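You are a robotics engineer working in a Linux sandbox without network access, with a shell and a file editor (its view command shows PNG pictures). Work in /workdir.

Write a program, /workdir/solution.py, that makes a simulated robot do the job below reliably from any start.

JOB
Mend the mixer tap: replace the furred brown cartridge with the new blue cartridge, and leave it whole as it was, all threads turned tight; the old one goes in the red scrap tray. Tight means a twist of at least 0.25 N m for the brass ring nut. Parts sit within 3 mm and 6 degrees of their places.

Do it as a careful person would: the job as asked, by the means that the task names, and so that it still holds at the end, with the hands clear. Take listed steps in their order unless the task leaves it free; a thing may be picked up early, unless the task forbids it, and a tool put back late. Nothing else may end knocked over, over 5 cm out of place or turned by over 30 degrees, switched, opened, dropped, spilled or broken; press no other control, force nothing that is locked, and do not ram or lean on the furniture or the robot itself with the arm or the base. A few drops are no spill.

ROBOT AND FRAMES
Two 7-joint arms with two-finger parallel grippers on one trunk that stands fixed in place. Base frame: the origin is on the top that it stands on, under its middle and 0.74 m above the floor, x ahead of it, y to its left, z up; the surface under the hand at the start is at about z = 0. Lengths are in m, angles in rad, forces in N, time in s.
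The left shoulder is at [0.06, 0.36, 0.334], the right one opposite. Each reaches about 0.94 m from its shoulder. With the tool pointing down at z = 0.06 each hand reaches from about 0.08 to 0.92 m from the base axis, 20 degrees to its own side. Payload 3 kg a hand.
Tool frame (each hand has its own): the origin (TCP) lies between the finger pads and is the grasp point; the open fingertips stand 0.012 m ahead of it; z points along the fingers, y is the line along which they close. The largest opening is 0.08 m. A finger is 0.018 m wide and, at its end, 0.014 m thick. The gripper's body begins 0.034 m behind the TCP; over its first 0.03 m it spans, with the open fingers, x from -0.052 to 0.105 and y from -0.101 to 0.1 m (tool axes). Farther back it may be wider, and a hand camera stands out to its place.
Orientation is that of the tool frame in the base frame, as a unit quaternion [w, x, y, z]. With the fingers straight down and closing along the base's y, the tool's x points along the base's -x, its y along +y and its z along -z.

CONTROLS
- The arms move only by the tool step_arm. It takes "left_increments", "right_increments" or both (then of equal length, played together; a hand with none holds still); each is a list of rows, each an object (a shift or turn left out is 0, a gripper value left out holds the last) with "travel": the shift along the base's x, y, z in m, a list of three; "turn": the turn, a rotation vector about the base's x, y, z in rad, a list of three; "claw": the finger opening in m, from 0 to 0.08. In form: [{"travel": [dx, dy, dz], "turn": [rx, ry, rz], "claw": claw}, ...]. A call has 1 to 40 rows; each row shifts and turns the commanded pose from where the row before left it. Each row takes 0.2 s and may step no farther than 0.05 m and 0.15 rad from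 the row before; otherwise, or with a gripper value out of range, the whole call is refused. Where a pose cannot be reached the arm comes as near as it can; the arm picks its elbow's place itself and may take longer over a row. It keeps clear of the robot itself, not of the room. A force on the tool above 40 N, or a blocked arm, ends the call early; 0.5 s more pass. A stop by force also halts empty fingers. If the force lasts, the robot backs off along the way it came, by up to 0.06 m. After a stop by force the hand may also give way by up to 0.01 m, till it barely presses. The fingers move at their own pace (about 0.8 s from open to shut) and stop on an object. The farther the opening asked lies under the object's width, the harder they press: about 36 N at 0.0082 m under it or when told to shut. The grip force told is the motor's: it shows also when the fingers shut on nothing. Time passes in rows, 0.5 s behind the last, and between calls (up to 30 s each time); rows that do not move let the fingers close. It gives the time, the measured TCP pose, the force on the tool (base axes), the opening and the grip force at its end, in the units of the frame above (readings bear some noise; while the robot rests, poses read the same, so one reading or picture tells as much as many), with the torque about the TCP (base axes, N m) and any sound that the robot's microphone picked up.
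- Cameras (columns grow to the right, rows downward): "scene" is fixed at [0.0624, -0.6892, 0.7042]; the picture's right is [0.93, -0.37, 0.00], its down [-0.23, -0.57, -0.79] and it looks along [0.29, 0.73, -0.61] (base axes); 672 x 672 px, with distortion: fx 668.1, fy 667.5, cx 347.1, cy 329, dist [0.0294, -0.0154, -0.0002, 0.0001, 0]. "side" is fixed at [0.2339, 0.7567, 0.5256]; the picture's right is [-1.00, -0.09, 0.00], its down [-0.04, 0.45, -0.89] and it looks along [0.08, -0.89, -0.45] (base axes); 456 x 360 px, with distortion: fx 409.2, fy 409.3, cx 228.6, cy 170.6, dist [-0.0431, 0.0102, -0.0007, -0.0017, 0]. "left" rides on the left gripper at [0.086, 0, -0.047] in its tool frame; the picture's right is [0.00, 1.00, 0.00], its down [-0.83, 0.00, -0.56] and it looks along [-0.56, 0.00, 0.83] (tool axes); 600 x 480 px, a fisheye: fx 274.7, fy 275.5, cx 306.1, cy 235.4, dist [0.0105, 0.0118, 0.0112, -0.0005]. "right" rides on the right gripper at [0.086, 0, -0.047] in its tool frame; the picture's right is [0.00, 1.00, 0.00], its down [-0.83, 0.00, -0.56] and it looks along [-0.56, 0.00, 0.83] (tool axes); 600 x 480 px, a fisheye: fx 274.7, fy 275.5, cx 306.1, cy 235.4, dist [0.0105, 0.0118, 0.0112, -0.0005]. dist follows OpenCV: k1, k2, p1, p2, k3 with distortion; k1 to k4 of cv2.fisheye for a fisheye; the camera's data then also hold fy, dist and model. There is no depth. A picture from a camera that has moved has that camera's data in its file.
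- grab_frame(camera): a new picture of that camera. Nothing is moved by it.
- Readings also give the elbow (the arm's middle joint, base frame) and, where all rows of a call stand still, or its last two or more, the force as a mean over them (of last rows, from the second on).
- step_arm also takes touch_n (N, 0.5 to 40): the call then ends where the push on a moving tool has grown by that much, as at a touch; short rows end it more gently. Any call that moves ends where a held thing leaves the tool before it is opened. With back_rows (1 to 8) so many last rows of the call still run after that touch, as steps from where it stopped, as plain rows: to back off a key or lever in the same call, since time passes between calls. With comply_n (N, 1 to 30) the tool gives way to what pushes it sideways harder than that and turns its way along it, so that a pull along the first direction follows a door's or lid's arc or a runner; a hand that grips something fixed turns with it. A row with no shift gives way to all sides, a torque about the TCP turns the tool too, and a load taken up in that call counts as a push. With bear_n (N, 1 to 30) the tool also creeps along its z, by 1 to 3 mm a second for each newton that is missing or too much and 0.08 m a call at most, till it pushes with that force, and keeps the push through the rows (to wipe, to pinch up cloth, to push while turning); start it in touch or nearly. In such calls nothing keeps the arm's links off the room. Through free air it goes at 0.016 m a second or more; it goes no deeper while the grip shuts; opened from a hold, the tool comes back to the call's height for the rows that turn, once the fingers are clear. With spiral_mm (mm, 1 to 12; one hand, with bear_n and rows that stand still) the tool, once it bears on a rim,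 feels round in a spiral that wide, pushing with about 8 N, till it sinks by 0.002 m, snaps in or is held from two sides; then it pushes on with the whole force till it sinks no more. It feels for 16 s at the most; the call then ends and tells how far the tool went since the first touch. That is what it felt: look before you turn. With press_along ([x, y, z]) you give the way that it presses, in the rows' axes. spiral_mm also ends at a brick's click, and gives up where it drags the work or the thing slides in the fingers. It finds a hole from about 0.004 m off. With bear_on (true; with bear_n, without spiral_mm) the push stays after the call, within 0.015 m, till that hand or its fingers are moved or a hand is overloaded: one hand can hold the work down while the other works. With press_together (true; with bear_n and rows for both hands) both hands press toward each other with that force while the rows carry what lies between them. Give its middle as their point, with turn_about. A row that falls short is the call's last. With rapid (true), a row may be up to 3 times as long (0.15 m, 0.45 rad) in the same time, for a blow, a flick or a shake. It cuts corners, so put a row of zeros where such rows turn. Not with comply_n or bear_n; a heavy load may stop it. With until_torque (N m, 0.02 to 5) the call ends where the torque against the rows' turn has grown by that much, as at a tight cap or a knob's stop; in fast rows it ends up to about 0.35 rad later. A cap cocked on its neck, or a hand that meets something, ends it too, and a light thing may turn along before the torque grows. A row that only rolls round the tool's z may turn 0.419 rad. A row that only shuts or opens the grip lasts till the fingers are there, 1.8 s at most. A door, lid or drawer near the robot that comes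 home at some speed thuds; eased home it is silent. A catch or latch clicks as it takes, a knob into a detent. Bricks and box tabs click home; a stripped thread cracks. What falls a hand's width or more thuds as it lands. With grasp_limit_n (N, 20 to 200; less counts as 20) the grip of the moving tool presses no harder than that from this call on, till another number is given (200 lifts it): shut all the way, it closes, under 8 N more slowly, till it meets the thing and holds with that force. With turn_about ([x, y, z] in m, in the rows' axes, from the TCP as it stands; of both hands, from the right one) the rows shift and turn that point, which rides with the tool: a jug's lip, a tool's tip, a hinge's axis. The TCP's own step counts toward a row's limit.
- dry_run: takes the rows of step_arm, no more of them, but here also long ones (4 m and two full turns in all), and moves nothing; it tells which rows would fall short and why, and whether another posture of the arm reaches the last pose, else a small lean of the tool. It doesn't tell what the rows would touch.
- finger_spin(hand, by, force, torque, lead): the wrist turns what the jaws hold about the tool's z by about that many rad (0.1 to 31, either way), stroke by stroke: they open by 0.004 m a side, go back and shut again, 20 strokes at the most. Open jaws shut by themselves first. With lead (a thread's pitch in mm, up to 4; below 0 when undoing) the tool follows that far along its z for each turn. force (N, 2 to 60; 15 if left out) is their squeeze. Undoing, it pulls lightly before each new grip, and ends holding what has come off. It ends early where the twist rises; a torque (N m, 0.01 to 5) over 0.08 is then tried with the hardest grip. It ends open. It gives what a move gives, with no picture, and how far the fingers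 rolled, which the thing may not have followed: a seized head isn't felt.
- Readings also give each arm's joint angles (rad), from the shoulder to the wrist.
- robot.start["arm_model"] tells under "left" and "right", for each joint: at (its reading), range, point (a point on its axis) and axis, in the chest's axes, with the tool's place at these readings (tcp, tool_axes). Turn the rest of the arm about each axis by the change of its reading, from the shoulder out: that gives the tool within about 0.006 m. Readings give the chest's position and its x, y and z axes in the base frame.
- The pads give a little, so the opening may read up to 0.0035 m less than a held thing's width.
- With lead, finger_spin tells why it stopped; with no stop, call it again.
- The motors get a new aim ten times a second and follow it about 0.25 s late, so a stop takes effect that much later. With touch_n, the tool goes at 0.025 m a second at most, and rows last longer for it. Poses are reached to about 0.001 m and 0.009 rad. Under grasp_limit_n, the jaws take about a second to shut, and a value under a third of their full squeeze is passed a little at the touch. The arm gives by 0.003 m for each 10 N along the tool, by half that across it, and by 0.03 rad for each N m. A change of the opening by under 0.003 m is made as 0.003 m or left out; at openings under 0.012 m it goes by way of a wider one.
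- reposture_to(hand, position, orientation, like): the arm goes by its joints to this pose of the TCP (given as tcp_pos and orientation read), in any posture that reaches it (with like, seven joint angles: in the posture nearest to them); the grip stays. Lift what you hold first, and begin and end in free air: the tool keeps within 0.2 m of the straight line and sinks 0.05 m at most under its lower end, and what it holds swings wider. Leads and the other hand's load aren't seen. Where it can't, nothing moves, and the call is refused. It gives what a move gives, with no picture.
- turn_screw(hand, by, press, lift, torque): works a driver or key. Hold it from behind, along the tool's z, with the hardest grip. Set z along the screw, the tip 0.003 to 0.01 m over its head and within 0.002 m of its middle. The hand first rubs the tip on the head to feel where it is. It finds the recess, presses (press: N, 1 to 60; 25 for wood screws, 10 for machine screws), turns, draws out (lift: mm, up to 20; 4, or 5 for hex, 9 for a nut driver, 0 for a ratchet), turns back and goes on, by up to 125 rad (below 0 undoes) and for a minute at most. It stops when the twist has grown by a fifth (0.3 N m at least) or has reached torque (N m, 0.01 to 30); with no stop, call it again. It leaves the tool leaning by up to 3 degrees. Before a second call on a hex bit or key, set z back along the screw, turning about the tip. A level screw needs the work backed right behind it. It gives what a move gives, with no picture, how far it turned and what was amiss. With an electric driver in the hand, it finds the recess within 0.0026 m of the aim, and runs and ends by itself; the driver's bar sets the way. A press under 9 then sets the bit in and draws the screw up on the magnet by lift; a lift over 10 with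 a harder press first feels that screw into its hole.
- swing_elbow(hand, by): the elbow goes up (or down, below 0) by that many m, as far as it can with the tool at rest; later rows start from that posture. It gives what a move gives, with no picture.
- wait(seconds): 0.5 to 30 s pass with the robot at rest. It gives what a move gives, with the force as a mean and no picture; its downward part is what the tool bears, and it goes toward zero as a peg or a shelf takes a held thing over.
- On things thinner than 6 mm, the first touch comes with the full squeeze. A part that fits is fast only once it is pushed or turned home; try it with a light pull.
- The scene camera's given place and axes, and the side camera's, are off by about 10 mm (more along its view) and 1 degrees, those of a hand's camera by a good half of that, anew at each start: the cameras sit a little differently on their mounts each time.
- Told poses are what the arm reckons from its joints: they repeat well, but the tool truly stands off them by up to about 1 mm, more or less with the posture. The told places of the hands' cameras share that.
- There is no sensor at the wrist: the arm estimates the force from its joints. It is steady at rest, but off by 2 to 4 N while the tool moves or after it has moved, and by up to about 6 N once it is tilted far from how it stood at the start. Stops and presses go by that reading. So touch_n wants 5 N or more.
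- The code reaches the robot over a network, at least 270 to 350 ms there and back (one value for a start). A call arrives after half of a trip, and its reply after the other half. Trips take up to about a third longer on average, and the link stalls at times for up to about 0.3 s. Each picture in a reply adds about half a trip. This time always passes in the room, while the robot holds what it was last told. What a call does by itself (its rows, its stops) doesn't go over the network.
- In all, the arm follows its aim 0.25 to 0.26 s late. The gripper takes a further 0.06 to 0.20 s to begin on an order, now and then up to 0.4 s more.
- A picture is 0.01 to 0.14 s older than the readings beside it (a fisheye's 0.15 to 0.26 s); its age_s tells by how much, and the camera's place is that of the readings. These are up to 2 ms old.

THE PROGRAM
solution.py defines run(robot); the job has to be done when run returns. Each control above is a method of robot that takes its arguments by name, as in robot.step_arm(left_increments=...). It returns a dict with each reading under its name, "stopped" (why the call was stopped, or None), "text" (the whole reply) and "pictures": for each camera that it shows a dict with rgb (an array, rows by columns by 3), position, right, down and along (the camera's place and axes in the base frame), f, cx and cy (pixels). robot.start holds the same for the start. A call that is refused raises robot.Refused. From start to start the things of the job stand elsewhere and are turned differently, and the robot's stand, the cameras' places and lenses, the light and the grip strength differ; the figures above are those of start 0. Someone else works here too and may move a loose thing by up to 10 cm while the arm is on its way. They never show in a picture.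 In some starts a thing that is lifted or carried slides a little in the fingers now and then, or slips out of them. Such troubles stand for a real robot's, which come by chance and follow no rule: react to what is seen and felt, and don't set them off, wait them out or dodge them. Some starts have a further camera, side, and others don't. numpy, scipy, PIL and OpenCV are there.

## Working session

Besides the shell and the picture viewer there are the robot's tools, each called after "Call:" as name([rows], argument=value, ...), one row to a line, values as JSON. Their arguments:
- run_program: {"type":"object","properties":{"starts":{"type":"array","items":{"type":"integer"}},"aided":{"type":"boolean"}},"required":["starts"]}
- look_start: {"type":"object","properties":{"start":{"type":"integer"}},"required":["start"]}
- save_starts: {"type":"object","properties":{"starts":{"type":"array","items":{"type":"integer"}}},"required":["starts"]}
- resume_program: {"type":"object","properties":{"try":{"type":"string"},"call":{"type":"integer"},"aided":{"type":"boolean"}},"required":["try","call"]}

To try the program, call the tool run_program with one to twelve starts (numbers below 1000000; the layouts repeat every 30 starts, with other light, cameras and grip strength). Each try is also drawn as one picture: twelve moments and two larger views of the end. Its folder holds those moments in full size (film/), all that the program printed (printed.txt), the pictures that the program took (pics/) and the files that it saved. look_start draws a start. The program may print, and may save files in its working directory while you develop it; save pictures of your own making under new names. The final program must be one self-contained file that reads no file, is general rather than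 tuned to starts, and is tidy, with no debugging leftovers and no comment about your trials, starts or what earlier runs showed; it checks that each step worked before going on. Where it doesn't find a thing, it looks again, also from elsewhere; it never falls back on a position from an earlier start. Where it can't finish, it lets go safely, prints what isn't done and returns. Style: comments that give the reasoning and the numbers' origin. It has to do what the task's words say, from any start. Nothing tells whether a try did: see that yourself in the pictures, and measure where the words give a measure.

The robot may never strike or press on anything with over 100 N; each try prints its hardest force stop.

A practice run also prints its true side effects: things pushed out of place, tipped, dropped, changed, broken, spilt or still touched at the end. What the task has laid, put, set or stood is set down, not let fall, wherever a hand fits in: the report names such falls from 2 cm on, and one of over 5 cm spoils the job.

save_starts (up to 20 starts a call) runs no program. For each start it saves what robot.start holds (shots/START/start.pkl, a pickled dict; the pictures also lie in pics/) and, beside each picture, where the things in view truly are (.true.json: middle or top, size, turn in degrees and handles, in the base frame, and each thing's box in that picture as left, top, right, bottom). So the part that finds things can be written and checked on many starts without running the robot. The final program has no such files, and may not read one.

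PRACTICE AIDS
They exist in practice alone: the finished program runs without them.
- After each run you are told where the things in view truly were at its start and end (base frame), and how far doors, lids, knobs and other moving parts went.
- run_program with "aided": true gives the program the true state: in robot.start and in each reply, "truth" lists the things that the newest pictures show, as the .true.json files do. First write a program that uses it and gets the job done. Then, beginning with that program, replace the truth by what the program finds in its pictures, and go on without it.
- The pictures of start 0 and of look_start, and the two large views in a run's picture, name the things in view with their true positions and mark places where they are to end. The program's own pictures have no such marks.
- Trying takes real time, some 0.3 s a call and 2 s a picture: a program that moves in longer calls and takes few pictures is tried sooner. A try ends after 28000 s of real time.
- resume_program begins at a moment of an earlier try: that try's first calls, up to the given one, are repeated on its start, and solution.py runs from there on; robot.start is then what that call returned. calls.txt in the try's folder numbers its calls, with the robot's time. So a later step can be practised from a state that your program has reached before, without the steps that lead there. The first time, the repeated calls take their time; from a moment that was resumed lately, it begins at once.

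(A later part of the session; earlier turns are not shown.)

Call:
run_program(starts=[30,31,33,34,35,36,37,38,39,40,41,42], aided=true)

```text
start 30: the program ran to its end; ended at 314 s after 190 calls; force stops 0; side effects: tap new is still touched; picture: runs/024_start30/film.png
truly, at the start (base frame, m): spare mixer tap middle [0.251, -0.028, 0.069], turned -116.0 degrees; blue cartridge middle [0.246, 0.225, 0.039], turned -90.0 degrees; chrome dome middle [0.275, 0.021, 0.143], turned -116.0 degrees; chrome lever middle [0.258, -0.013, 0.18], turned -116.0 degrees; tap scrap top [0.246, -0.278, 0.004], turned -70.0 degrees; mixer tap leaflet middle [0.512, 0.168, 0.133], turned -84.0 degrees
truly, at the end (base frame, m): spare mixer tap middle [0.251, -0.028, 0.069], turned -116.0 degrees; blue cartridge middle [0.246, 0.226, 0.062], turned -90.0 degrees; brass ring nut middle [0.491, -0.29, 0.014], turned -112.0 degrees; chrome dome middle [0.391, -0.35, 0.023], turned -120.0 degrees; chrome lever middle [0.36, -0.211, 0.008], turned 135.0 degrees; tap scrap top [0.246, -0.278, 0.004], turned -70.0 degrees; white spares tray middle [0.248, 0.225, 0.007], turned -90.0 degrees; mixer tap leaflet middle [0.512, 0.168, 0.133], turned -84.0 degrees; folded teal t-shirt middle [0.083, 0.771, 0.03], turned -89.0 degrees; folded teal t-shirt middle [0.089, 0.776, 0.01], turned -91.0 degrees
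new cartridge: a pose was out of reach
new cartridge: a pose was out of reach
new cartridge: a pose was out of reach
new cartridge: a pose was out of reach
new cartridge: a pose was out of reach
new cartridge: a pose was out of reach
GAVE UP the new cartridge could not be brought to its place ['run', 'mend', 'bring'] [0.2475 0.2259 0.0694]

start 31: the program ran to its end; ended at 592 s after 372 calls; force stops 1, the hardest at 42 N; side effects: none; picture: runs/024_start31/film.png
truly, at the start (base frame, m): spare mixer tap middle [0.379, -0.044, 0.069], turned -81.0 degrees; blue cartridge middle [0.346, 0.225, 0.039], turned -90.0 degrees; chrome dome middle [0.37, 0.01, 0.143], turned -81.0 degrees; chrome lever middle [0.376, -0.027, 0.18], turned -81.0 degrees; tap scrap top [0.389, -0.286, 0.004], turned -84.0 degrees; mixer tap leaflet middle [0.622, 0.225, 0.133], turned -88.0 degrees
truly, at the end (base frame, m): spare mixer tap middle [0.379, -0.044, 0.069], turned -81.0 degrees; blue cartridge middle [0.369, 0.01, 0.147], turned -81.0 degrees; chrome dome middle [0.37, 0.01, 0.143], turned -85.0 degrees; chrome lever middle [0.377, -0.028, 0.18], turned -81.0 degrees; furred brown cartridge middle [0.39, -0.288, 0.039], turned -60.0 degrees; tap scrap top [0.389, -0.286, 0.004], turned -84.0 degrees; red scrap tray middle [0.389, -0.286, 0.013], turned -84.0 degrees; folded teal t-shirt middle [0.183, 0.771, 0.03], turned -89.0 degrees; folded teal t-shirt middle [0.189, 0.777, 0.01], turned -91.0 degrees
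finished 35

start 33: the program ran to its end; ended at 598 s after 369 calls; force stops 1, the hardest at 41 N; side effects: none; picture: runs/024_start33/film.png
truly, at the start (base frame, m): spare mixer tap middle [0.32, -0.04, 0.069], turned -102.0 degrees; blue cartridge middle [0.346, 0.225, 0.039], turned -90.0 degrees; chrome dome middle [0.331, 0.013, 0.143], turned -102.0 degrees; chrome lever middle [0.323, -0.024, 0.18], turned -102.0 degrees; tap scrap top [0.358, -0.288, 0.004], turned -125.0 degrees; mixer tap leaflet middle [0.589, 0.159, 0.133], turned -100.0 degrees
truly, at the end (base frame, m): spare mixer tap middle [0.32, -0.04, 0.069], turned -102.0 degrees; blue cartridge middle [0.33, 0.013, 0.147], turned -101.0 degrees; chrome dome middle [0.331, 0.013, 0.143], turned -81.0 degrees; chrome lever middle [0.324, -0.025, 0.18], turned -101.0 degrees; furred brown cartridge middle [0.36, -0.291, 0.039], turned 31.0 degrees; tap scrap top [0.358, -0.288, 0.004], turned -125.0 degrees; red scrap tray middle [0.358, -0.288, 0.013], turned -125.0 degrees; folded teal t-shirt middle [0.183, 0.771, 0.03], turned -89.0 degrees
finished 33

start 34: the program ran to its end; ended at 582 s after 361 calls; force stops 0; side effects: none; picture: runs/024_start34/film.png
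truly, at the start (base frame, m): spare mixer tap middle [0.38, 0.012, 0.069], turned -79.0 degrees; blue cartridge middle [0.346, 0.225, 0.039], turned -90.0 degrees; chrome dome middle [0.37, 0.066, 0.143], turned -79.0 degrees; chrome lever middle [0.377, 0.028, 0.18], turned -79.0 degrees; tap scrap top [0.362, -0.266, 0.004], turned -96.0 degrees; mixer tap leaflet middle [0.613, 0.21, 0.133], turned -85.0 degrees
truly, at the end (base frame, m): spare mixer tap middle [0.38, 0.012, 0.069], turned -79.0 degrees; blue cartridge middle [0.369, 0.065, 0.147], turned -80.0 degrees; chrome dome middle [0.37, 0.066, 0.143], turned -81.0 degrees; chrome lever middle [0.377, 0.028, 0.18], turned -80.0 degrees; furred brown cartridge middle [0.362, -0.268, 0.039], turned -60.0 degrees; tap scrap top [0.362, -0.266, 0.004], turned -96.0 degrees; red scrap tray middle [0.362, -0.266, 0.013], turned -96.0 degrees; folded teal t-shirt middle [0.183, 0.771, 0.03], turned -89.0 degrees; folded teal t-shirt middle [0.189, 0.776, 0.01], turned -91.0 degrees
finished 34

start 35: the program ran to its end; ended at 324 s after 196 calls; force stops 0; side effects: tap new is still touched; picture: runs/024_start35/film.png
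truly, at the start (base frame, m): spare mixer tap middle [0.279, 0.046, 0.069], turned -107.0 degrees; blue cartridge middle [0.246, 0.275, 0.039], turned -90.0 degrees; chrome dome middle [0.295, 0.098, 0.143], turned -107.0 degrees; chrome lever middle [0.284, 0.062, 0.18], turned -107.0 degrees; tap scrap top [0.317, -0.225, 0.004], turned -116.0 degrees; mixer tap leaflet middle [0.517, 0.247, 0.133], turned -93.0 degrees; red scrap tray middle [0.317, -0.225, 0.013], turned -116.0 degrees
truly, at the end (base frame, m): spare mixer tap middle [0.279, 0.046, 0.069], turned -107.0 degrees; blue cartridge middle [0.247, 0.275, 0.064], turned -90.0 degrees; chrome dome middle [0.45, -0.3, 0.023], turned -120.0 degrees; chrome lever middle [0.411, -0.14, 0.008], turned 165.0 degrees; tap scrap top [0.317, -0.225, 0.004], turned -116.0 degrees; white spares tray middle [0.248, 0.275, 0.007], turned -90.0 degrees; mixer tap leaflet middle [0.517, 0.247, 0.133], turned -93.0 degrees; folded teal t-shirt middle [0.083, 0.821, 0.03], turned -89.0 degrees; folded teal t-shirt middle [0.089, 0.826, 0.01], turned -91.0 degrees; wooden linen tray middle [0.408, 0.865, 0.015], turned -90.0 degrees
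new cartridge: a pose was out of reach
new cartridge: a pose was out of reach
new cartridge: a pose was out of reach
new cartridge: a pose was out of reach
new cartridge: a pose was out of reach
new cartridge: a pose was out of reach
GAVE UP the new cartridge could not be brought to its place ['run', 'mend', 'bring'] [0.2474 0.2758 0.0712]

start 36: the program ran to its end; ended at 628 s after 379 calls; force stops 0; side effects: none; picture: runs/024_start36/film.png
truly, at the start (base frame, m): spare mixer tap middle [0.271, -0.087, 0.069], turned -104.0 degrees; blue cartridge middle [0.246, 0.125, 0.039], turned -90.0 degrees; chrome dome middle [0.284, -0.034, 0.143], turned -104.0 degrees; chrome lever middle [0.275, -0.071, 0.18], turned -104.0 degrees; tap scrap top [0.317, -0.309, 0.004], turned -93.0 degrees; mixer tap leaflet middle [0.517, 0.1, 0.133], turned -87.0 degrees
truly, at the end (base frame, m): spare mixer tap middle [0.271, -0.087, 0.069], turned -104.0 degrees; blue cartridge middle [0.283, -0.034, 0.147], turned -104.0 degrees; chrome dome middle [0.284, -0.034, 0.143], turned -79.0 degrees; chrome lever middle [0.274, -0.071, 0.18], turned -106.0 degrees; furred brown cartridge middle [0.321, -0.309, 0.039], turned 31.0 degrees; tap scrap top [0.317, -0.309, 0.004], turned -93.0 degrees; red scrap tray middle [0.317, -0.309, 0.013], turned -93.0 degrees
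ring nut: the ring nut is no longer where it was
finished 41

start 37: the program ran to its end; ended at 612 s after 378 calls; force stops 0; side effects: none; picture: runs/024_start37/film.png
truly, at the start (base frame, m): spare mixer tap middle [0.302, -0.021, 0.069], turned -80.0 degrees; blue cartridge middle [0.346, 0.225, 0.039], turned -90.0 degrees; chrome dome middle [0.293, 0.033, 0.143], turned -80.0 degrees; chrome lever middle [0.3, -0.005, 0.18], turned -80.0 degrees; tap scrap top [0.331, -0.267, 0.004], turned -90.0 degrees; mixer tap leaflet middle [0.609, 0.216, 0.133], turned -86.0 degrees; white spares tray middle [0.348, 0.225, 0.007], turned -90.0 degrees; red scrap tray middle [0.331, -0.267, 0.013], turned -90.0 degrees
truly, at the end (base frame, m): spare mixer tap middle [0.302, -0.021, 0.069], turned -80.0 degrees; blue cartridge middle [0.292, 0.032, 0.147], turned -80.0 degrees; chrome dome middle [0.293, 0.033, 0.143], turned -76.0 degrees; chrome lever middle [0.299, -0.005, 0.18], turned -80.0 degrees; furred brown cartridge middle [0.332, -0.268, 0.039], turned -60.0 degrees; tap scrap top [0.331, -0.267, 0.004], turned -90.0 degrees; red scrap tray middle [0.331, -0.267, 0.013], turned -90.0 degrees; folded teal t-shirt middle [0.183, 0.771, 0.03], turned -89.0 degrees; folded teal t-shirt middle [0.189, 0.776, 0.01], turned -91.0 degrees
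finished 34

start 38: the program ran to its end; ended at 609 s after 367 calls; force stops 1, the hardest at 40 N; side effects: none; picture: runs/024_start38/film.png
truly, at the start (base frame, m): spare mixer tap middle [0.288, -0.1, 0.069], turned -120.0 degrees; blue cartridge middle [0.346, 0.125, 0.039], turned -90.0 degrees; chrome dome middle [0.315, -0.052, 0.143], turned -120.0 degrees; chrome lever middle [0.296, -0.085, 0.18], turned -120.0 degrees; tap scrap top [0.363, -0.351, 0.004], turned -105.0 degrees; mixer tap leaflet middle [0.581, 0.127, 0.133], turned -97.0 degrees; red scrap tray middle [0.363, -0.351, 0.013], turned -105.0 degrees
truly, at the end (base frame, m): spare mixer tap middle [0.288, -0.099, 0.069], turned -120.0 degrees; blue cartridge middle [0.314, -0.052, 0.147], turned -120.0 degrees; chrome dome middle [0.315, -0.052, 0.143], turned -87.0 degrees; chrome lever middle [0.296, -0.085, 0.18], turned -120.0 degrees; furred brown cartridge middle [0.366, -0.354, 0.039], turned 31.0 degrees; tap scrap top [0.363, -0.351, 0.004], turned -105.0 degrees; red scrap tray middle [0.363, -0.351, 0.013], turned -105.0 degrees; folded teal t-shirt middle [0.183, 0.671, 0.03], turned -89.0 degrees
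finished 33

start 39: the program ran to its end; ended at 607 s after 373 calls; force stops 1, the hardest at 44 N; side effects: none; picture: runs/024_start39/film.png
truly, at the start (base frame, m): spare mixer tap middle [0.32, -0.027, 0.069], turned -93.0 degrees; blue cartridge middle [0.346, 0.225, 0.039], turned -90.0 degrees; chrome dome middle [0.323, 0.027, 0.143], turned -93.0 degrees; chrome lever middle [0.321, -0.01, 0.18], turned -93.0 degrees; tap scrap top [0.332, -0.267, 0.004], turned -70.0 degrees; mixer tap leaflet middle [0.594, 0.229, 0.133], turned -93.0 degrees; white spares tray middle [0.348, 0.225, 0.007], turned -90.0 degrees; red scrap tray middle [0.332, -0.267, 0.013], turned -70.0 degrees
truly, at the end (base frame, m): spare mixer tap middle [0.32, -0.027, 0.069], turned -93.0 degrees; blue cartridge middle [0.323, 0.028, 0.147], turned -94.0 degrees; chrome dome middle [0.323, 0.028, 0.143], turned -80.0 degrees; chrome lever middle [0.321, -0.011, 0.18], turned -94.0 degrees; furred brown cartridge middle [0.333, -0.267, 0.039], turned -90.0 degrees; tap scrap top [0.332, -0.267, 0.004], turned -70.0 degrees; red scrap tray middle [0.332, -0.267, 0.013], turned -70.0 degrees; folded teal t-shirt middle [0.183, 0.771, 0.03], turned -89.0 degrees; folded teal t-shirt middle [0.189, 0.776, 0.01], turned -91.0 degrees
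finished 34

start 40: the program ran to its end; ended at 578 s after 362 calls; force stops 0; side effects: none; picture: runs/024_start40/film.png
truly, at the start (base frame, m): spare mixer tap middle [0.249, -0.044, 0.069], turned -135.0 degrees; blue cartridge middle [0.296, 0.175, 0.039], turned -90.0 degrees; chrome dome middle [0.288, -0.005, 0.143], turned -135.0 degrees; chrome lever middle [0.261, -0.032, 0.18], turned -135.0 degrees; tap scrap top [0.334, -0.28, 0.004], turned -77.0 degrees; mixer tap leaflet middle [0.55, 0.148, 0.133], turned -82.0 degrees
truly, at the end (base frame, m): spare mixer tap middle [0.249, -0.044, 0.069], turned -135.0 degrees; blue cartridge middle [0.288, -0.004, 0.147], turned -135.0 degrees; chrome dome middle [0.288, -0.005, 0.143], turned -78.0 degrees; chrome lever middle [0.261, -0.032, 0.18], turned -136.0 degrees; furred brown cartridge middle [0.337, -0.283, 0.039], turned -1.0 degrees; tap scrap top [0.334, -0.28, 0.004], turned -77.0 degrees; red scrap tray middle [0.334, -0.28, 0.013], turned -77.0 degrees; folded teal t-shirt middle [0.139, 0.726, 0.01], turned -91.0 degrees
finished 34

start 41: the program ran to its end; ended at 737 s after 427 calls; force stops 0; side effects: none; picture: runs/024_start41/film.png
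truly, at the start (base frame, m): spare mixer tap middle [0.427, -0.03, 0.069], turned -91.0 degrees; blue cartridge middle [0.346, 0.225, 0.039], turned -90.0 degrees; chrome dome middle [0.427, 0.025, 0.143], turned -91.0 degrees; chrome lever middle [0.427, -0.013, 0.18], turned -91.0 degrees; tap scrap top [0.368, -0.266, 0.004], turned -97.0 degrees; mixer tap leaflet middle [0.633, 0.194, 0.133], turned -89.0 degrees; red scrap tray middle [0.368, -0.266, 0.013], turned -97.0 degrees
truly, at the end (base frame, m): spare mixer tap middle [0.426, -0.03, 0.069], turned -91.0 degrees; blue cartridge middle [0.426, 0.025, 0.147], turned -90.0 degrees; chrome dome middle [0.427, 0.025, 0.143], turned -89.0 degrees; chrome lever middle [0.427, -0.013, 0.18], turned -91.0 degrees; furred brown cartridge middle [0.369, -0.266, 0.039], turned -60.0 degrees; tap scrap top [0.368, -0.266, 0.004], turned -97.0 degrees; red scrap tray middle [0.368, -0.266, 0.013], turned -97.0 degrees; folded teal t-shirt middle [0.183, 0.771, 0.03], turned -89.0 degrees; folded teal t-shirt middle [0.189, 0.776, 0.01], turned -91.0 degrees
ring nut: the part slipped out of the fingers
lever: the part slipped out of the fingers
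finished 97

start 42: the program ran to its end; ended at 590 s after 382 calls; force stops 0; side effects: none; picture: runs/024_start42/film.png
truly, at the start (base frame, m): spare mixer tap middle [0.314, -0.066, 0.069], turned -90.0 degrees; blue cartridge middle [0.296, 0.175, 0.039], turned -90.0 degrees; chrome dome middle [0.314, -0.011, 0.143], turned -90.0 degrees; chrome lever middle [0.314, -0.049, 0.18], turned -90.0 degrees; tap scrap top [0.291, -0.282, 0.004], turned -98.0 degrees; mixer tap leaflet middle [0.532, 0.135, 0.133], turned -91.0 degrees; white spares tray middle [0.298, 0.175, 0.007], turned -90.0 degrees
truly, at the end (base frame, m): spare mixer tap middle [0.314, -0.066, 0.069], turned -90.0 degrees; blue cartridge middle [0.313, -0.012, 0.147], turned -90.0 degrees; chrome dome middle [0.314, -0.011, 0.143], turned -82.0 degrees; chrome lever middle [0.314, -0.049, 0.18], turned -90.0 degrees; furred brown cartridge middle [0.291, -0.283, 0.039], turned -105.0 degrees; tap scrap top [0.291, -0.282, 0.004], turned -98.0 degrees; red scrap tray middle [0.291, -0.282, 0.013], turned -98.0 degrees
finished 35
```

```bash
cd /workdir/runs; tail -32 024_start30/log.txt | cut -c1-420 | head -24; echo; grep -n -B6 -A3 'TROUBLE' 024_start41/log.txt | cut -c1-220; grep -h '^# \(cand\|exam\|grasp\)' 024_start41/log.txt | cut -c1-200; tail -3 024_start30/calls.txt | cut -c1-600
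```

```text
[283.5] r p=[ 0.2962 -0.2661  0.0917] yaw=180.0 lean=[ 0.  22.8] F=[ 0.7 -0.8  0.1] Tz=-0.08 w=0.0558 g=0 j7=-0.04 head pan, tilt: [-0.01, 1.166]
@ 024_scrap-set_down_oldcartridge
# see old cartridge 0.4 at [ 0.276 -0.268  0.04 ] tilt 0 ERR [-0.6  0.2  0. ] dyaw -6.5 truetilt 0
[286.1] r p=[ 0.2965 -0.2659  0.2498] yaw=179.9 lean=[ 0.  22.6] F=[ 0.6 -0.2 -0.1] Tz=0.04 w=0.0558 g=0 j7=-0.16 head pan, tilt: [-0.01, 1.166]
[287.7] r p=[ 0.3264 -0.2583  0.3201] yaw=179.8 lean=[-0.1  0.1] F=[-0.2  0.1 -1.8] Tz=0.01 w=0.0799 g=0 j7=-0.16 head pan, tilt: [-0.01, 1.166]
@ 025_check_scrap-see_tray_oldcartridge
# see old cartridge 0.4 at [ 0.276 -0.268  0.04 ] tilt 0 ERR [-0.6  0.1  0. ] dyaw -1.7 truetilt 0
[289.9] r p=[ 0.3264 -0.2585  0.3199] yaw=179.8 lean=[-0.1  0.1] F=[-0.2  0.3 -1.9] Tz=0.00 w=0.0799 g=0 j7=-0.16 head pan, tilt: [-0.01, 1.166]
[293.3] r p=[0.2265 0.2059 0.2499] yaw=-179.8 lean=[-0.1 -0. ] F=[-0.6  0.6 -0.5] Tz=0.01 w=0.0799 g=0 j7=0.74 head pan, tilt: [-0.01, 1.166]
@ 026_fetch-look_over_newcartridge
# see new cartridge 0.44 at [0.246 0.226 0.041] tilt 1 ERR [-0.2  1.   1. ] dyaw 1.4 truetilt 0
# grasp 0.74 skew 14
[296.7] r p=[0.2269 0.2057 0.25  ] yaw=-179.8 lean=[-0.   0.1] F=[-0.7  0.8 -0.3] Tz=0.01 w=0.0799 g=0 j7=0.74 head pan, tilt: [-0.01, 1.166]
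[300.3] r p=[0.2614 0.2267 0.0951] yaw=-178.4 lean=[-0.1 14.9] F=[ 0.8  0.  -0.3] Tz=0.06 w=0.0558 g=0 j7=0.74 head pan, tilt: [-0.01, 1.166]
@ 027_fetch-pick_up_newcartridge
# see new cartridge 0.49 at [0.246 0.226 0.041] tilt 1 ERR [-0.2  0.6  1. ] dyaw -0.4 truetilt 0
[301.9] r p=[0.2575 0.2253 0.0809] yaw=179.5 lean=[-0.1 14.7] F=[ 1.  -0.4 -1.1] Tz=0.03 w=0.0558 g=0 j7=0.75 head pan, tilt: [-0.01, 1.166]
[303.1] r p=[0.2568 0.2253 0.0808] yaw=179.5 lean=[-0.1 14.8] F=[ 0.1  0.  -1.4] Tz=0.02 w=0.0558 g=0 j7=0.75 head pan, tilt: [-0.01, 1.166]
[305.8] r p=[0.2477 0.2257 0.0466] yaw=179.7 lean=[-0.1 14.8] F=[1.7 0.  0.5] Tz=0.09 w=0.0558 g=0 j7=0.68 head pan, tilt: [-0.01, 1.166]
[307.6] r p=[0.2478 0.2259 0.047 ] yaw=179.5 lean=[ 0.1 14.8] F=[2.2 0.3 0.4] Tz=0.09 w=0.0337 g=42 j7=0.68 head pan, tilt: [-0.01, 1.166]
[309.3] r p=[0.2474 0.2258 0.0693] yaw=179.5 lean=[-0.1 14.8] F=[ 0.8  0.5 -1.6] Tz=0.01 w=0.0337 g=42 j7=0.78 right hand out of reach, approached as far as the arm can: row 2 (row 2: the arm would meet the other arm; short by 0.023 m and 0.0 rad) | head pan, tilt: [-0.01, 1.166]
# TROUBLE a pose was out of reach
[310.3] r p=[0.2475 0.2259 0.0694] yaw=179.5 lean=[-0.1 14.8] F=[ 0.8  0.8 -1.6] Tz=0.00 w=0.0337 g=42 j7=0.78 right hand out of reach, approached as far as the arm can: row 1 (row 1: the arm would meet the other arm; short by 0.023 m and 0.0 rad) | head pan, tilt: [-0.01, 1.166]
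# TROUBLE a pose was out of reach

222-[358.3] r p=[ 0.2602 -0.1096  0.0579] yaw=-179.9 lean=[0.1 0. ] F=[-0.1 -1.1 -1.1] Tz=-0.12 w=0.0717 g=0 j7=0.06 
223-[359.4] r p=[ 0.26   -0.1096  0.058 ] yaw=-180.0 lean=[0.1 0.1] F=[ 0.1 -0.9 -1.8] Tz=-0.11 w=0.0717 g=0 j7=0.06 
224-[362.1] r p=[ 0.2592 -0.1104  0.0222] yaw=-179.9 lean=[0.1 0.1] F=[-1.1 -0.5  0.3] Tz=0.06 w=0.0717 g=0 j7=-0.16 
225-[363.9] r p=[ 0.2591 -0.1104  0.0222] yaw=-179.9 lean=[0.1 0.1] F=[-1.  -0.5  0.2] Tz=0.05 w=0.0496 g=45 j7=-0.16 
226-[366.8] r p=[ 0.2594 -0.1104  0.2499] yaw=-180.0 lean=[-0.2 -0.1] F=[-0.9 -0.2 -2.9] Tz=0.02 w=0.0496 g=45 j7=0.33 
227-[368.5] r p=[ 0.3417 -0.0439  0.2499] yaw=-164.7 lean=[0.1 0.1] F=[-0.2 -0.7 -1.3] Tz=-0.16 w=0.0053 g=0 j7=0.15 heard: thud | stopped in row 5 (right hand): the held thing left the tool; the commanded pose is now th
228:# TROUBLE the part slipped out of the fingers
229-[370.3] r p=[ 0.3419 -0.0439  0.2498] yaw=-164.7 lean=[0.1 0.1] F=[-1.3 -0.4 -1.1] Tz=-0.13 w=0.0724 g=0 j7=0.15 
230-[373.4] r p=[ 0.3416 -0.0439  0.2895] yaw=-164.7 lean=[0.1 0. ] F=[-0.3  0.1 -2. ] Tz=-0.13 w=0.0724 g=0 j7=0.15 
231-[374.8] r p=[ 0.3416 -0.0439  0.2893] yaw=-164.7 lean=[0.1 0.1] F=[-0.4  0.  -1.9] Tz=-0.13 w=0.0724 g=0 j7=0.15 
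--
386-# see lever 0.45 at [ 0.228 -0.     0.008] tilt 11 ERR [-0.6 -0.1 -0.5] dyaw 0.7 truetilt 11
387-[595.8] r p=[ 0.2586 -0.001   0.0538] yaw=179.8 lean=[  0.1 -10. ] F=[-1.4 -1.7 -0.7] Tz=0.00 w=0.0540 g=0 j7=0.43 
388-[596.9] r p=[ 0.259  -0.0001  0.0541] yaw=179.8 lean=[  0.1 -10. ] F=[-1.2 -1.6 -0.7] Tz=0.01 w=0.0540 g=0 j7=0.43 
389-[599.6] r p=[ 0.2652 -0.0003  0.0202] yaw=179.4 lean=[ -0.1 -10. ] F=[-1.6 -1.3  0.9] Tz=0.18 w=0.0540 g=0 j7=0.29 
390-[601.4] r p=[ 0.2652 -0.0002  0.02  ] yaw=179.4 lean=[ -0.1 -10. ] F=[-1.9 -1.7  0.9] Tz=0.17 w=0.0312 g=44 j7=0.29 
391-[603.3] r p=[0.2647 0.0001 0.1328] yaw=179.3 lean=[ 0.1 -9.9] F=[-0.9 -2.2 -1.1] Tz=-0.12 w=0.0000 g=35 j7=0.64 stopped in row 5 (right hand): the held thing left the tool; the commanded pose is now the measured one
392:# TROUBLE the part slipped out of the fingers
393-[605.1] r p=[0.2648 0.     0.1326] yaw=179.3 lean=[ -0.1 -10. ] F=[-0.6 -2.2 -0.5] Tz=-0.13 w=0.0543 g=0 j7=0.64 
394-[608.2] r p=[ 0.2579 -0.0004  0.1724] yaw=179.4 lean=[  0.1 -10. ] F=[-0.3 -0.7 -0.9] Tz=-0.21 w=0.0543 g=0 j7=0.66 
395-[610.0] r p=[0.2575 0.0005 0.25  ] yaw=179.4 lean=[  0.1 -10. ] F=[-0.2 -1.  -2.6] Tz=-0.19 w=0.0543 g=0 j7=0.65 
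# candidates new cartridge [(np.float64(0.46), array([0.351, 0.225, 0.036])), (np.float64(0.15), array([0.348, 0.241, 0.016]))]
# candidates new cartridge [(np.float64(0.47), array([0.347, 0.225, 0.04 ])), (np.float64(0.08), array([0.359, 0.244, 0.021]))]
# examine new cartridge 4 0.47 at [0.347 0.225 0.04 ] tilt 0 ERR [ 0.7 -0.3  0.1] dyaw -1.1 truetilt 0
# grasp 0.01 skew 0
# grasp 0.0 skew 0
# candidates ring nut [(np.float64(0.54), array([ 0.305, -0.061,  0.014])), (np.float64(0.12), array([ 0.481, -0.166,  0.025])), (np.float64(0.43), array([ 0.307, -0.061,  0.015]))]
# candidates ring nut [(np.float64(0.53), array([ 0.306, -0.06 ,  0.014])), (np.float64(0.11), array([ 0.311, -0.055,  0.028])), (np.float64(0.33), array([ 0.306, -0.06 ,  0.013]))]
# examine ring nut 4 0.53 at [ 0.306 -0.06   0.014] tilt 1 ERR [ 0.8 -0.2 -0.5]  truetilt 0
# grasp 0.04 skew 1
# grasp 0.0 skew 0
# grasp 0.05 skew 1
# candidates lever [(np.float64(0.38), array([0.252, 0.001, 0.004])), (np.float64(0.21), array([0.253, 0.   , 0.008])), (np.float64(0.21), array([0.254, 0.001, 0.008])), (np.float64(0.35), array([0.25
# candidates lever [(np.float64(0.45), array([0.251, 0.001, 0.008])), (np.float64(0.21), array([ 0.252, -0.001,  0.011])), (np.float64(0.24), array([0.25 , 0.005, 0.014])), (np.float64(0.27), array([0
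# examine lever 4 0.45 at [0.251 0.001 0.008] tilt 9 ERR [ 1.  -0.6  0.5] dyaw 0.1 truetilt 11
# grasp 0.03 skew 1
188 312.3 s step_arm
189 313.3 s step_arm
190 314.3 s step_arm
```

View /workdir/runs/024_start30/film.png

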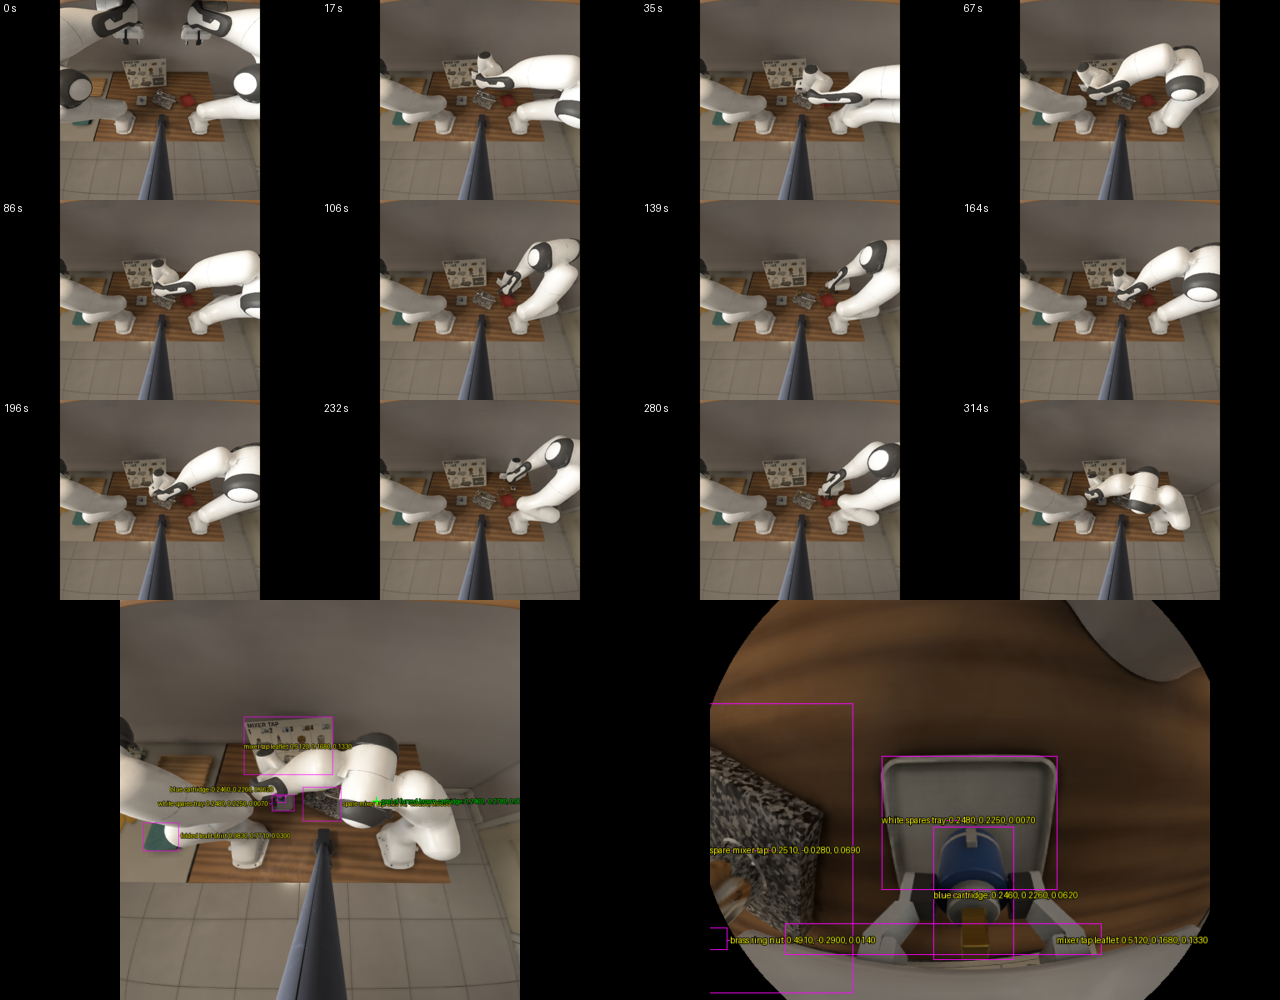

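```bash
cd /workdir/runs; for s in 31 33 38 39; do echo == $s; grep -n -B3 -A3 'above 40\|over 40\|too high\|force on the tool \(was\|exceed\|rose\|went\)' 024_start$s/log.txt | cut -c1-330 | head -9; done; grep -h '^# \(pressed\|foot\|seat\|held\)' 024_start3[1346]/log.txt | cut -c1-140 | head -70
```

```text
== 31
== 33
== 38
== 39
# held lever 0.33 at [0.211 0.12  0.047] tilt 0 ERR [ 0.1 -0.3 -0.2] dyaw -0.6 truetilt 0
# held dome 0.28 at [ 0.548 -0.21   0.057] tilt 0 ERR [-0.6 -0.2 -0.3]  truetilt 0
# held ring nut 0.45 at [ 0.539 -0.32   0.047] tilt 0 ERR [-0.1 -0.4 -0.9]  truetilt 0
# held old cartridge 0.45 at [ 0.387 -0.288  0.075] tilt 1 ERR [-0.8 -0.   1.5] dyaw -0.7 truetilt 1
# held new cartridge 0.51 at [0.368 0.009 0.232] tilt 0 ERR [-0.3 -0.4  0. ] dyaw 0.4 truetilt 1
# held new cartridge 0.5 at [0.369 0.01  0.18 ] tilt 0 ERR [-1.6 -0.8  0.3] dyaw 0.3 truetilt 0
# foot new cartridge 0.023720526804039535
# held new cartridge 0.51 at [0.369 0.01  0.23 ] tilt 0 ERR [-1.5 -0.5 -0.2] dyaw 0.2 truetilt 0
# held new cartridge 0.5 at [0.369 0.01  0.18 ] tilt 0 ERR [-1.5 -0.4  1.1] dyaw 0.3 truetilt 0
# foot new cartridge 0.0007243892603632923
# seat new cartridge 0.0005 0.42 at [0.369 0.009 0.148] tilt 0 ERR [-0.1 -0.8  0.5] dyaw 0.3 truetilt 0
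# held ring nut 0.4 at [0.372 0.009 0.208] tilt 0 ERR [-0.  -1.1 -0.6]  truetilt 0
# held ring nut 0.41 at [0.37  0.009 0.172] tilt 0 ERR [ 0.2 -1.3 -1. ]  truetilt 0
# foot ring nut 0.004727916248523811
# seat ring nut -0.001 0.41 at [0.371 0.01  0.141] tilt 0 ERR [ 0.6 -0.3 -1. ]  truetilt 0
# held dome 0.27 at [0.37  0.009 0.217] tilt 0 ERR [-0.5 -0.8 -0.5]  truetilt 0
# held dome 0.29 at [0.37  0.01  0.185] tilt 0 ERR [-1.  -1.1 -0.1]  truetilt 0
# foot dome 0.001668150409205954
# pressed dome 0.022300000000000014 heard: snap
# seat dome -0.0015 0.26 at [0.371 0.009 0.141] tilt 0 ERR [ 0.6 -0.6 -1.5]  truetilt 0
# held lever 0.29 at [ 0.376 -0.028  0.208] tilt 2 ERR [ 0.1 -0.4  0.4] dyaw -0.7 truetilt 1
# held lever 0.29 at [ 0.377 -0.028  0.201] tilt 0 ERR [ 0.6 -1.   0.7] dyaw -0.4 truetilt 1
# foot lever 0.0013002122890018175
# pressed lever 0.023899999999999977 heard: snapheard: pop
# pressed lever 0.030899999999999983 heard: snapheard: popheard: snap
# seat lever -0.001 0.33 at [ 0.377 -0.028  0.179] tilt 0 ERR [-0.4  0.1 -1. ] dyaw 0.3 truetilt 0
# held lever 0.34 at [ 0.468 -0.222  0.045] tilt 1 ERR [ 0.3  0.2 -0.9] dyaw 0.2 truetilt 1
# held dome 0.31 at [ 0.499 -0.35   0.058] tilt 0 ERR [-1.1  1.  -0.3]  truetilt 0
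# held ring nut 0.48 at [ 0.591 -0.421  0.048] tilt 0 ERR [-0.7  0.  -0.7]  truetilt 0
# held old cartridge 0.43 at [ 0.358 -0.288  0.075] tilt 2 ERR [-1.6  0.9  0.9] dyaw -1.3 truetilt 1
# held new cartridge 0.48 at [0.33  0.013 0.231] tilt 1 ERR [-1.3  1.  -0.3] dyaw -0.1 truetilt 0
# held new cartridge 0.48 at [0.33  0.013 0.18 ] tilt 0 ERR [-1.2  1.   0.5] dyaw -0.6 truetilt 0
# foot new cartridge 0.00019556990330785173
# seat new cartridge -0.0005 0.43 at [0.33  0.013 0.147] tilt 0 ERR [-0.1  0.3 -0.5] dyaw -0.7 truetilt 0
# held ring nut 0.43 at [0.332 0.014 0.208] tilt 0 ERR [-0.2  1.4 -0.6]  truetilt 0
# held ring nut 0.37 at [0.332 0.014 0.171] tilt 3 ERR [-0.5  0.6 -1.7]  truetilt 0
# foot ring nut 0.0036259356315275215
# seat ring nut -0.001 0.38 at [0.332 0.012 0.141] tilt 0 ERR [ 0.5 -0.5 -1. ]  truetilt 0
# held dome 0.25 at [0.33  0.014 0.218] tilt 1 ERR [-1.1 -0.1 -1.2]  truetilt 0
# held dome 0.27 at [0.33  0.013 0.185] tilt 1 ERR [-1.7 -0.2 -0.1]  truetilt 1
# foot dome 0.0009649657744419116
# pressed dome 0.021300000000000013 heard: snap
# seat dome -0.001 0.25 at [0.332 0.013 0.142] tilt 0 ERR [ 0.6 -0.2 -1. ]  truetilt 0
# held lever 0.34 at [ 0.323 -0.024  0.207] tilt 2 ERR [-0.7 -0.2  0.5] dyaw -0.0 truetilt 0
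# held lever 0.32 at [ 0.324 -0.024  0.2  ] tilt 0 ERR [-0.3 -0.4  0.2] dyaw 0.5 truetilt 2
# foot lever 0.0006734961251900484
# pressed lever 0.024399999999999977 heard: snapheard: pop
# pressed lever 0.030999999999999972 heard: snapheard: popheard: snap
# seat lever -0.0015 0.34 at [ 0.324 -0.025  0.178] tilt 0 ERR [-0.1  0.3 -1.5] dyaw -0.7 truetilt 0
# held lever 0.33 at [ 0.493 -0.189  0.046] tilt 1 ERR [ 1.2  0.2 -0.7] dyaw 0.2 truetilt 0
# held dome 0.26 at [ 0.509 -0.309  0.058] tilt 1 ERR [-0.4  0.6  0.5]  truetilt 0
# held ring nut 0.46 at [ 0.248 -0.1    0.046] tilt 0 ERR [ 0.3  0.1 -0.8]  truetilt 0
# held old cartridge 0.42 at [ 0.36  -0.267  0.074] tilt 1 ERR [-0.4  0.8  1.1] dyaw 0.2 truetilt 1
# held new cartridge 0.49 at [0.368 0.066 0.229] tilt 1 ERR [-0.7  0.2 -0.2] dyaw -0.8 truetilt 1
# held new cartridge 0.48 at [0.369 0.066 0.18 ] tilt 0 ERR [-0.3  0.4  0.1] dyaw -0.5 truetilt 0
# foot new cartridge 0.023502382773174166
# held new cartridge 0.48 at [0.37  0.066 0.231] tilt 0 ERR [-0.4  1.1  0.3] dyaw -0.5 truetilt 0
# held new cartridge 0.48 at [0.369 0.065 0.18 ] tilt 0 ERR [-0.2  0.3  0.2] dyaw -0.5 truetilt 0
# foot new cartridge 0.0002850131188933819
# seat new cartridge -0.0005 0.46 at [0.369 0.066 0.147] tilt 0 ERR [-0.1  1.1 -0.5] dyaw -0.5 truetilt 0
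# held ring nut 0.42 at [0.371 0.068 0.208] tilt 0 ERR [-0.2  1.1 -0.5]  truetilt 0
# held ring nut 0.45 at [0.37  0.066 0.166] tilt 0 ERR [-0.   1.3 -0.7]  truetilt 0
# foot ring nut 0.0038231366203965444
# seat ring nut -0.001 0.38 at [0.37  0.066 0.141] tilt 0 ERR [ 0.2  0.3 -1. ]  truetilt 0
# held dome 0.26 at [0.369 0.066 0.219] tilt 2 ERR [-0.9 -0.   0.6]  truetilt 0
# held dome 0.27 at [0.371 0.067 0.185] tilt 1 ERR [-0.4  0.   0.7]  truetilt 2
# foot dome 0.0019761755203448472
# pressed dome 0.020900000000000002 heard: snap
# seat dome -0.0005 0.26 at [0.371 0.066 0.142] tilt 0 ERR [ 0.7  0.2 -0.5]  truetilt 0
# held lever 0.35 at [0.376 0.029 0.207] tilt 1 ERR [-0.7  1.7 -0.2] dyaw 0.2 truetilt 0
```

```bash
cd /workdir/runs; grep -h '^# \(foot\|coax\)' 024_*/log.txt | awk '{printf "%s %.1f | ", $3, $NF*1000} /lever/{print ""}'; grep -h '^# pressed' 024_*/log.txt | sed 's/heard: / /g' | awk '{$2="";$4="";printf "%s |", $0} END{print ""}'; for s in 31 33 38 39; do echo == $s; grep -n -B1 -A1 'stopped' 024_start$s/log.txt | grep -v 'as much as' | grep -B1 -A1 'stopped' | cut -c1-330 | head -6; done; grep -B9 -A1 'foot new cartridge 0.02' 024_start3[14]/log.txt | cut -c20-260
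```

```text
new 23.7 | new 0.7 | ring 4.7 | dome 1.7 | lever 1.3 | 
new 0.2 | ring 3.6 | dome 1.0 | lever 0.7 | 
new 23.5 | new 0.3 | ring 3.8 | dome 2.0 | lever 0.3 | 
new -0.1 | ring 3.4 | dome 0.6 | lever 2.7 | 
new -0.1 | ring 3.5 | dome 0.8 | lever 0.1 | 
new 0.2 | ring 4.2 | dome 1.7 | lever 0.7 | 
new -0.5 | ring 3.2 | dome 0.5 | lever -0.1 | 
new 0.4 | ring 4.1 | dome 2.0 | lever 0.6 | 
new 24.4 | new 0.6 | ring 4.5 | dome 1.9 | lever 1.0 | 
new 24.4 | new 24.4 | new 0.9 | ring 4.7 | dome 2.3 | lever 11.7 | 
lever 1.3 | 
#  dome  snap |#  lever  snap pop |#  lever  snap pop snap |#  dome  snap |#  lever  snap pop |#  lever  snap pop snap |#  dome  snap |#  lever  snap pop |#  lever  snap pop snap |#  dome  snap |#  lever  snap |#  dome  snap |#  lever  snap |#  dome  snap |#  lever  snap pop |#  lever  snap pop snap |#  dome  snap |#  lever  snap pop |#  lever  snap pop snap |#  dome  snap |#  lever  snap |#  dome  snap |#  lever  snap pop |#  lever  snap pop snap |#  dome  snap |#  lever  snap |
== 31
390-[576.2] r p=[0.3703 0.0099 0.2164] yaw=-80.0 lean=[ 0.2 -0.1] F=[-0.7 -0.9  1. ] Tz=0.22 w=0.0000 g=26 j7=-0.62 
393:[581.2] r p=[0.3701 0.0099 0.2044] yaw=-80.1 lean=[-0.   0.2] F=[-1.1 -0.3  2.6] Tz=-0.06 w=0.0000 g=0 j7=-0.64 stops so far: 1, the hardest at 42 N | stopped in row 3 (right hand): the force on the tool passed its limit at 42 N (the readings are from after the stop); the commanded pose is now the measured one
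394-[582.2] r p=[0.3696 0.0098 0.2349] yaw=-80.2 lean=[ 0.  -0.2] F=[-2.2  0.6  0.7] Tz=0.12 w=0.0000 g=0 j7=-0.61 stops so far: 1, the hardest at 42 N
== 33
383-[581.7] r p=[0.3317 0.0127 0.2158] yaw=-103.1 lean=[-0.1  0.1] F=[ 1.2 -2.5 -0.1] Tz=0.15 w=0.0000 g=26 j7=-0.13 
386:[586.8] r p=[0.3312 0.0135 0.2043] yaw=-103.1 lean=[-0.3  0. ] F=[ 3.7 -2.5  0.7] Tz=-0.06 w=0.0000 g=0 j7=-0.15 stops so far: 1, the hardest at 41 N | stopped in row 4 (right hand): the force on the tool passed its limit at 41 N (the readings are from after the stop); the commanded pose is now the measured one
387-[587.9] r p=[0.3307 0.0134 0.235 ] yaw=-103.1 lean=[-0.2  0. ] F=[ 1.8 -1.  -1.2] Tz=-0.25 w=0.0000 g=0 j7=-0.09 stops so far: 1, the hardest at 41 N
== 38
91-[163.3] r p=[ 0.5111 -0.3798  0.0124] yaw=180.0 lean=[ 0.  -0.6] F=[ 0.1 -0.9  5.5] Tz=0.13 w=0.0781 g=0 j7=0.02 
92:[164.6] r p=[ 0.5105 -0.3798  0.0125] yaw=-180.0 lean=[ 0.1 -0.6] F=[-0.7 -1.8 -0.6] Tz=0.04 w=0.0562 g=29 j7=0.01 stops so far: 1, the hardest at 40 N | stopped in row 1 (right hand): the force on the tool passed its limit at 40 N (the readings are from after the stop); the commanded pose is now the measured one
93-[166.1] r p=[ 0.511  -0.3786  0.0125] yaw=-179.9 lean=[ 0.  -0.5] F=[-0.3 -1.1  0.5] Tz=0.00 w=0.0784 g=0 j7=0.02 stops so far: 1, the hardest at 40 N
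== 39
389-[591.3] r p=[0.3233 0.0261 0.2157] yaw=-93.1 lean=[-0.1  0.1] F=[ 1.  -0.3 -0.3] Tz=-0.03 w=0.0000 g=21 j7=-0.69 
392:[596.4] r p=[0.3242 0.0265 0.2042] yaw=-93.0 lean=[-0.3  0.2] F=[-0.1  1.4 -0.9] Tz=-0.09 w=0.0000 g=0 j7=-0.64 stops so far: 1, the hardest at 44 N | stopped in row 4 (right hand): the force on the tool passed its limit at 44 N (the readings are from after the stop); the commanded pose is now the measured one
393-[597.4] r p=[0.3237 0.0261 0.2348] yaw=-93.0 lean=[-0.2  0.1] F=[-0.3  1.6 -2.4] Tz=-0.11 w=0.0000 g=0 j7=-0.74 stops so far: 1, the hardest at 44 N
-[321.6] r p=[0.3726 0.0096 0.1845] yaw=-172.0 lean=[-0.2  0.2] F=[-1.7 -0.5  0.3] Tz=0.16 w=0.0339 g=34 j7=0.38 
-[322.7] r p=[0.3724 0.0097 0.1846] yaw=-172.0 lean=[-0.2  0.2] F=[-1.7 -0.5  0.3] Tz=0.17 w=0.0339 g=35 j7=0.38 
-[323.8] r p=[0.3717 0.0109 0.1855] yaw=-172.0 lean=[-0.2  0.2] F=[-2.  -0.9 -1.3] Tz=0.05 w=0.0339 g=34 j7=0.39 
-[324.8] r p=[0.3717 0.0109 0.1854] yaw=-172.0 lean=[-0.2  0.2] F=[-2.1 -1.  -1.3] Tz=0.05 w=0.0339 g=34 j7=0.39 
-@ 032_fit-insert_newcartridge
-# held new cartridge 0.5 at [0.369 0.01  0.18 ] tilt 0 ERR [-1.6 -0.8  0.3] dyaw 0.3 truetilt 0
-[326.7] r p=[0.3722 0.0102 0.1822] yaw=-172.0 lean=[0.2 0. ] F=[-1.8 -0.1 -0.2] Tz=0.02 w=0.0339 g=34 j7=0.38 
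-[328.3] r p=[0.3716 0.0102 0.177 ] yaw=-171.9 lean=[0.2 0. ] F=[-1.7 -1.1  0.8] Tz=0.07 w=0.0339 g=34 j7=0.37 stopped in row 4 (right hand): the force on the tool changed by as much as was asked; the commanded pose now lies on the row's lin
-[329.6] r p=[0.3714 0.0105 0.1768] yaw=-171.9 lean=[0.2 0. ] F=[-1.7 -1.8  1.5] Tz=0.10 w=0.0339 g=34 j7=0.37 stopped in row 2 (right hand): the force on the tool changed by as much as was asked; the commanded pose now lies on the row's lin
:# foot new cartridge 0.023720526804039535
-[330.9] r p=[0.3719 0.01   0.1839] yaw=-172.0 lean=[0.2 0. ] F=[-1.1 -0.4 -2.1] Tz=-0.02 w=0.0339 g=34 j7=0.38 

-[310.3] r p=[0.3702 0.0659 0.2356] yaw=-169.8 lean=[0.4 0.3] F=[-0.4  0.6  1.1] Tz=0.22 w=0.0339 g=30 j7=0.42 
-@ 030_insert-hover_over_tap_newcartridge
-# held new cartridge 0.49 at [0.368 0.066 0.229] tilt 1 ERR [-0.7  0.2 -0.2] dyaw -0.8 truetilt 1
-[312.6] r p=[0.3708 0.0662 0.1858] yaw=-170.7 lean=[ 0.1 -0.1] F=[0.5 1.2 0.3] Tz=0.23 w=0.0339 g=30 j7=0.36 
-@ 031_fit-insert_newcartridge
-# held new cartridge 0.48 at [0.369 0.066 0.18 ] tilt 0 ERR [-0.3  0.4  0.1] dyaw -0.5 truetilt 0
-[314.4] r p=[0.3716 0.0658 0.1825] yaw=-170.7 lean=[ 0.1 -0.1] F=[-0.4  0.6 -0.1] Tz=0.34 w=0.0339 g=30 j7=0.35 
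-[316.0] r p=[0.371  0.0659 0.1775] yaw=-170.7 lean=[ 0.1 -0.1] F=[0.1 1.4 0.7] Tz=0.04 w=0.0339 g=30 j7=0.35 stopped in row 4 (right hand): the force on the tool changed by as much as was asked; the commanded pose now lies on the row's line
-[317.3] r p=[0.3711 0.0659 0.1772] yaw=-170.6 lean=[ 0.1 -0.1] F=[-0.4  1.5  2.5] Tz=0.22 w=0.0339 g=30 j7=0.35 stopped in row 2 (right hand): the force on the tool changed by as much as was asked; the commanded pose now lies on the row's l
:# foot new cartridge 0.023502382773174166
-[318.5] r p=[0.3715 0.0654 0.1848] yaw=-170.6 lean=[ 0.  -0.1] F=[-0.9  0.9  1. ] Tz=0.06 w=0.0339 g=30 j7=0.36 
```

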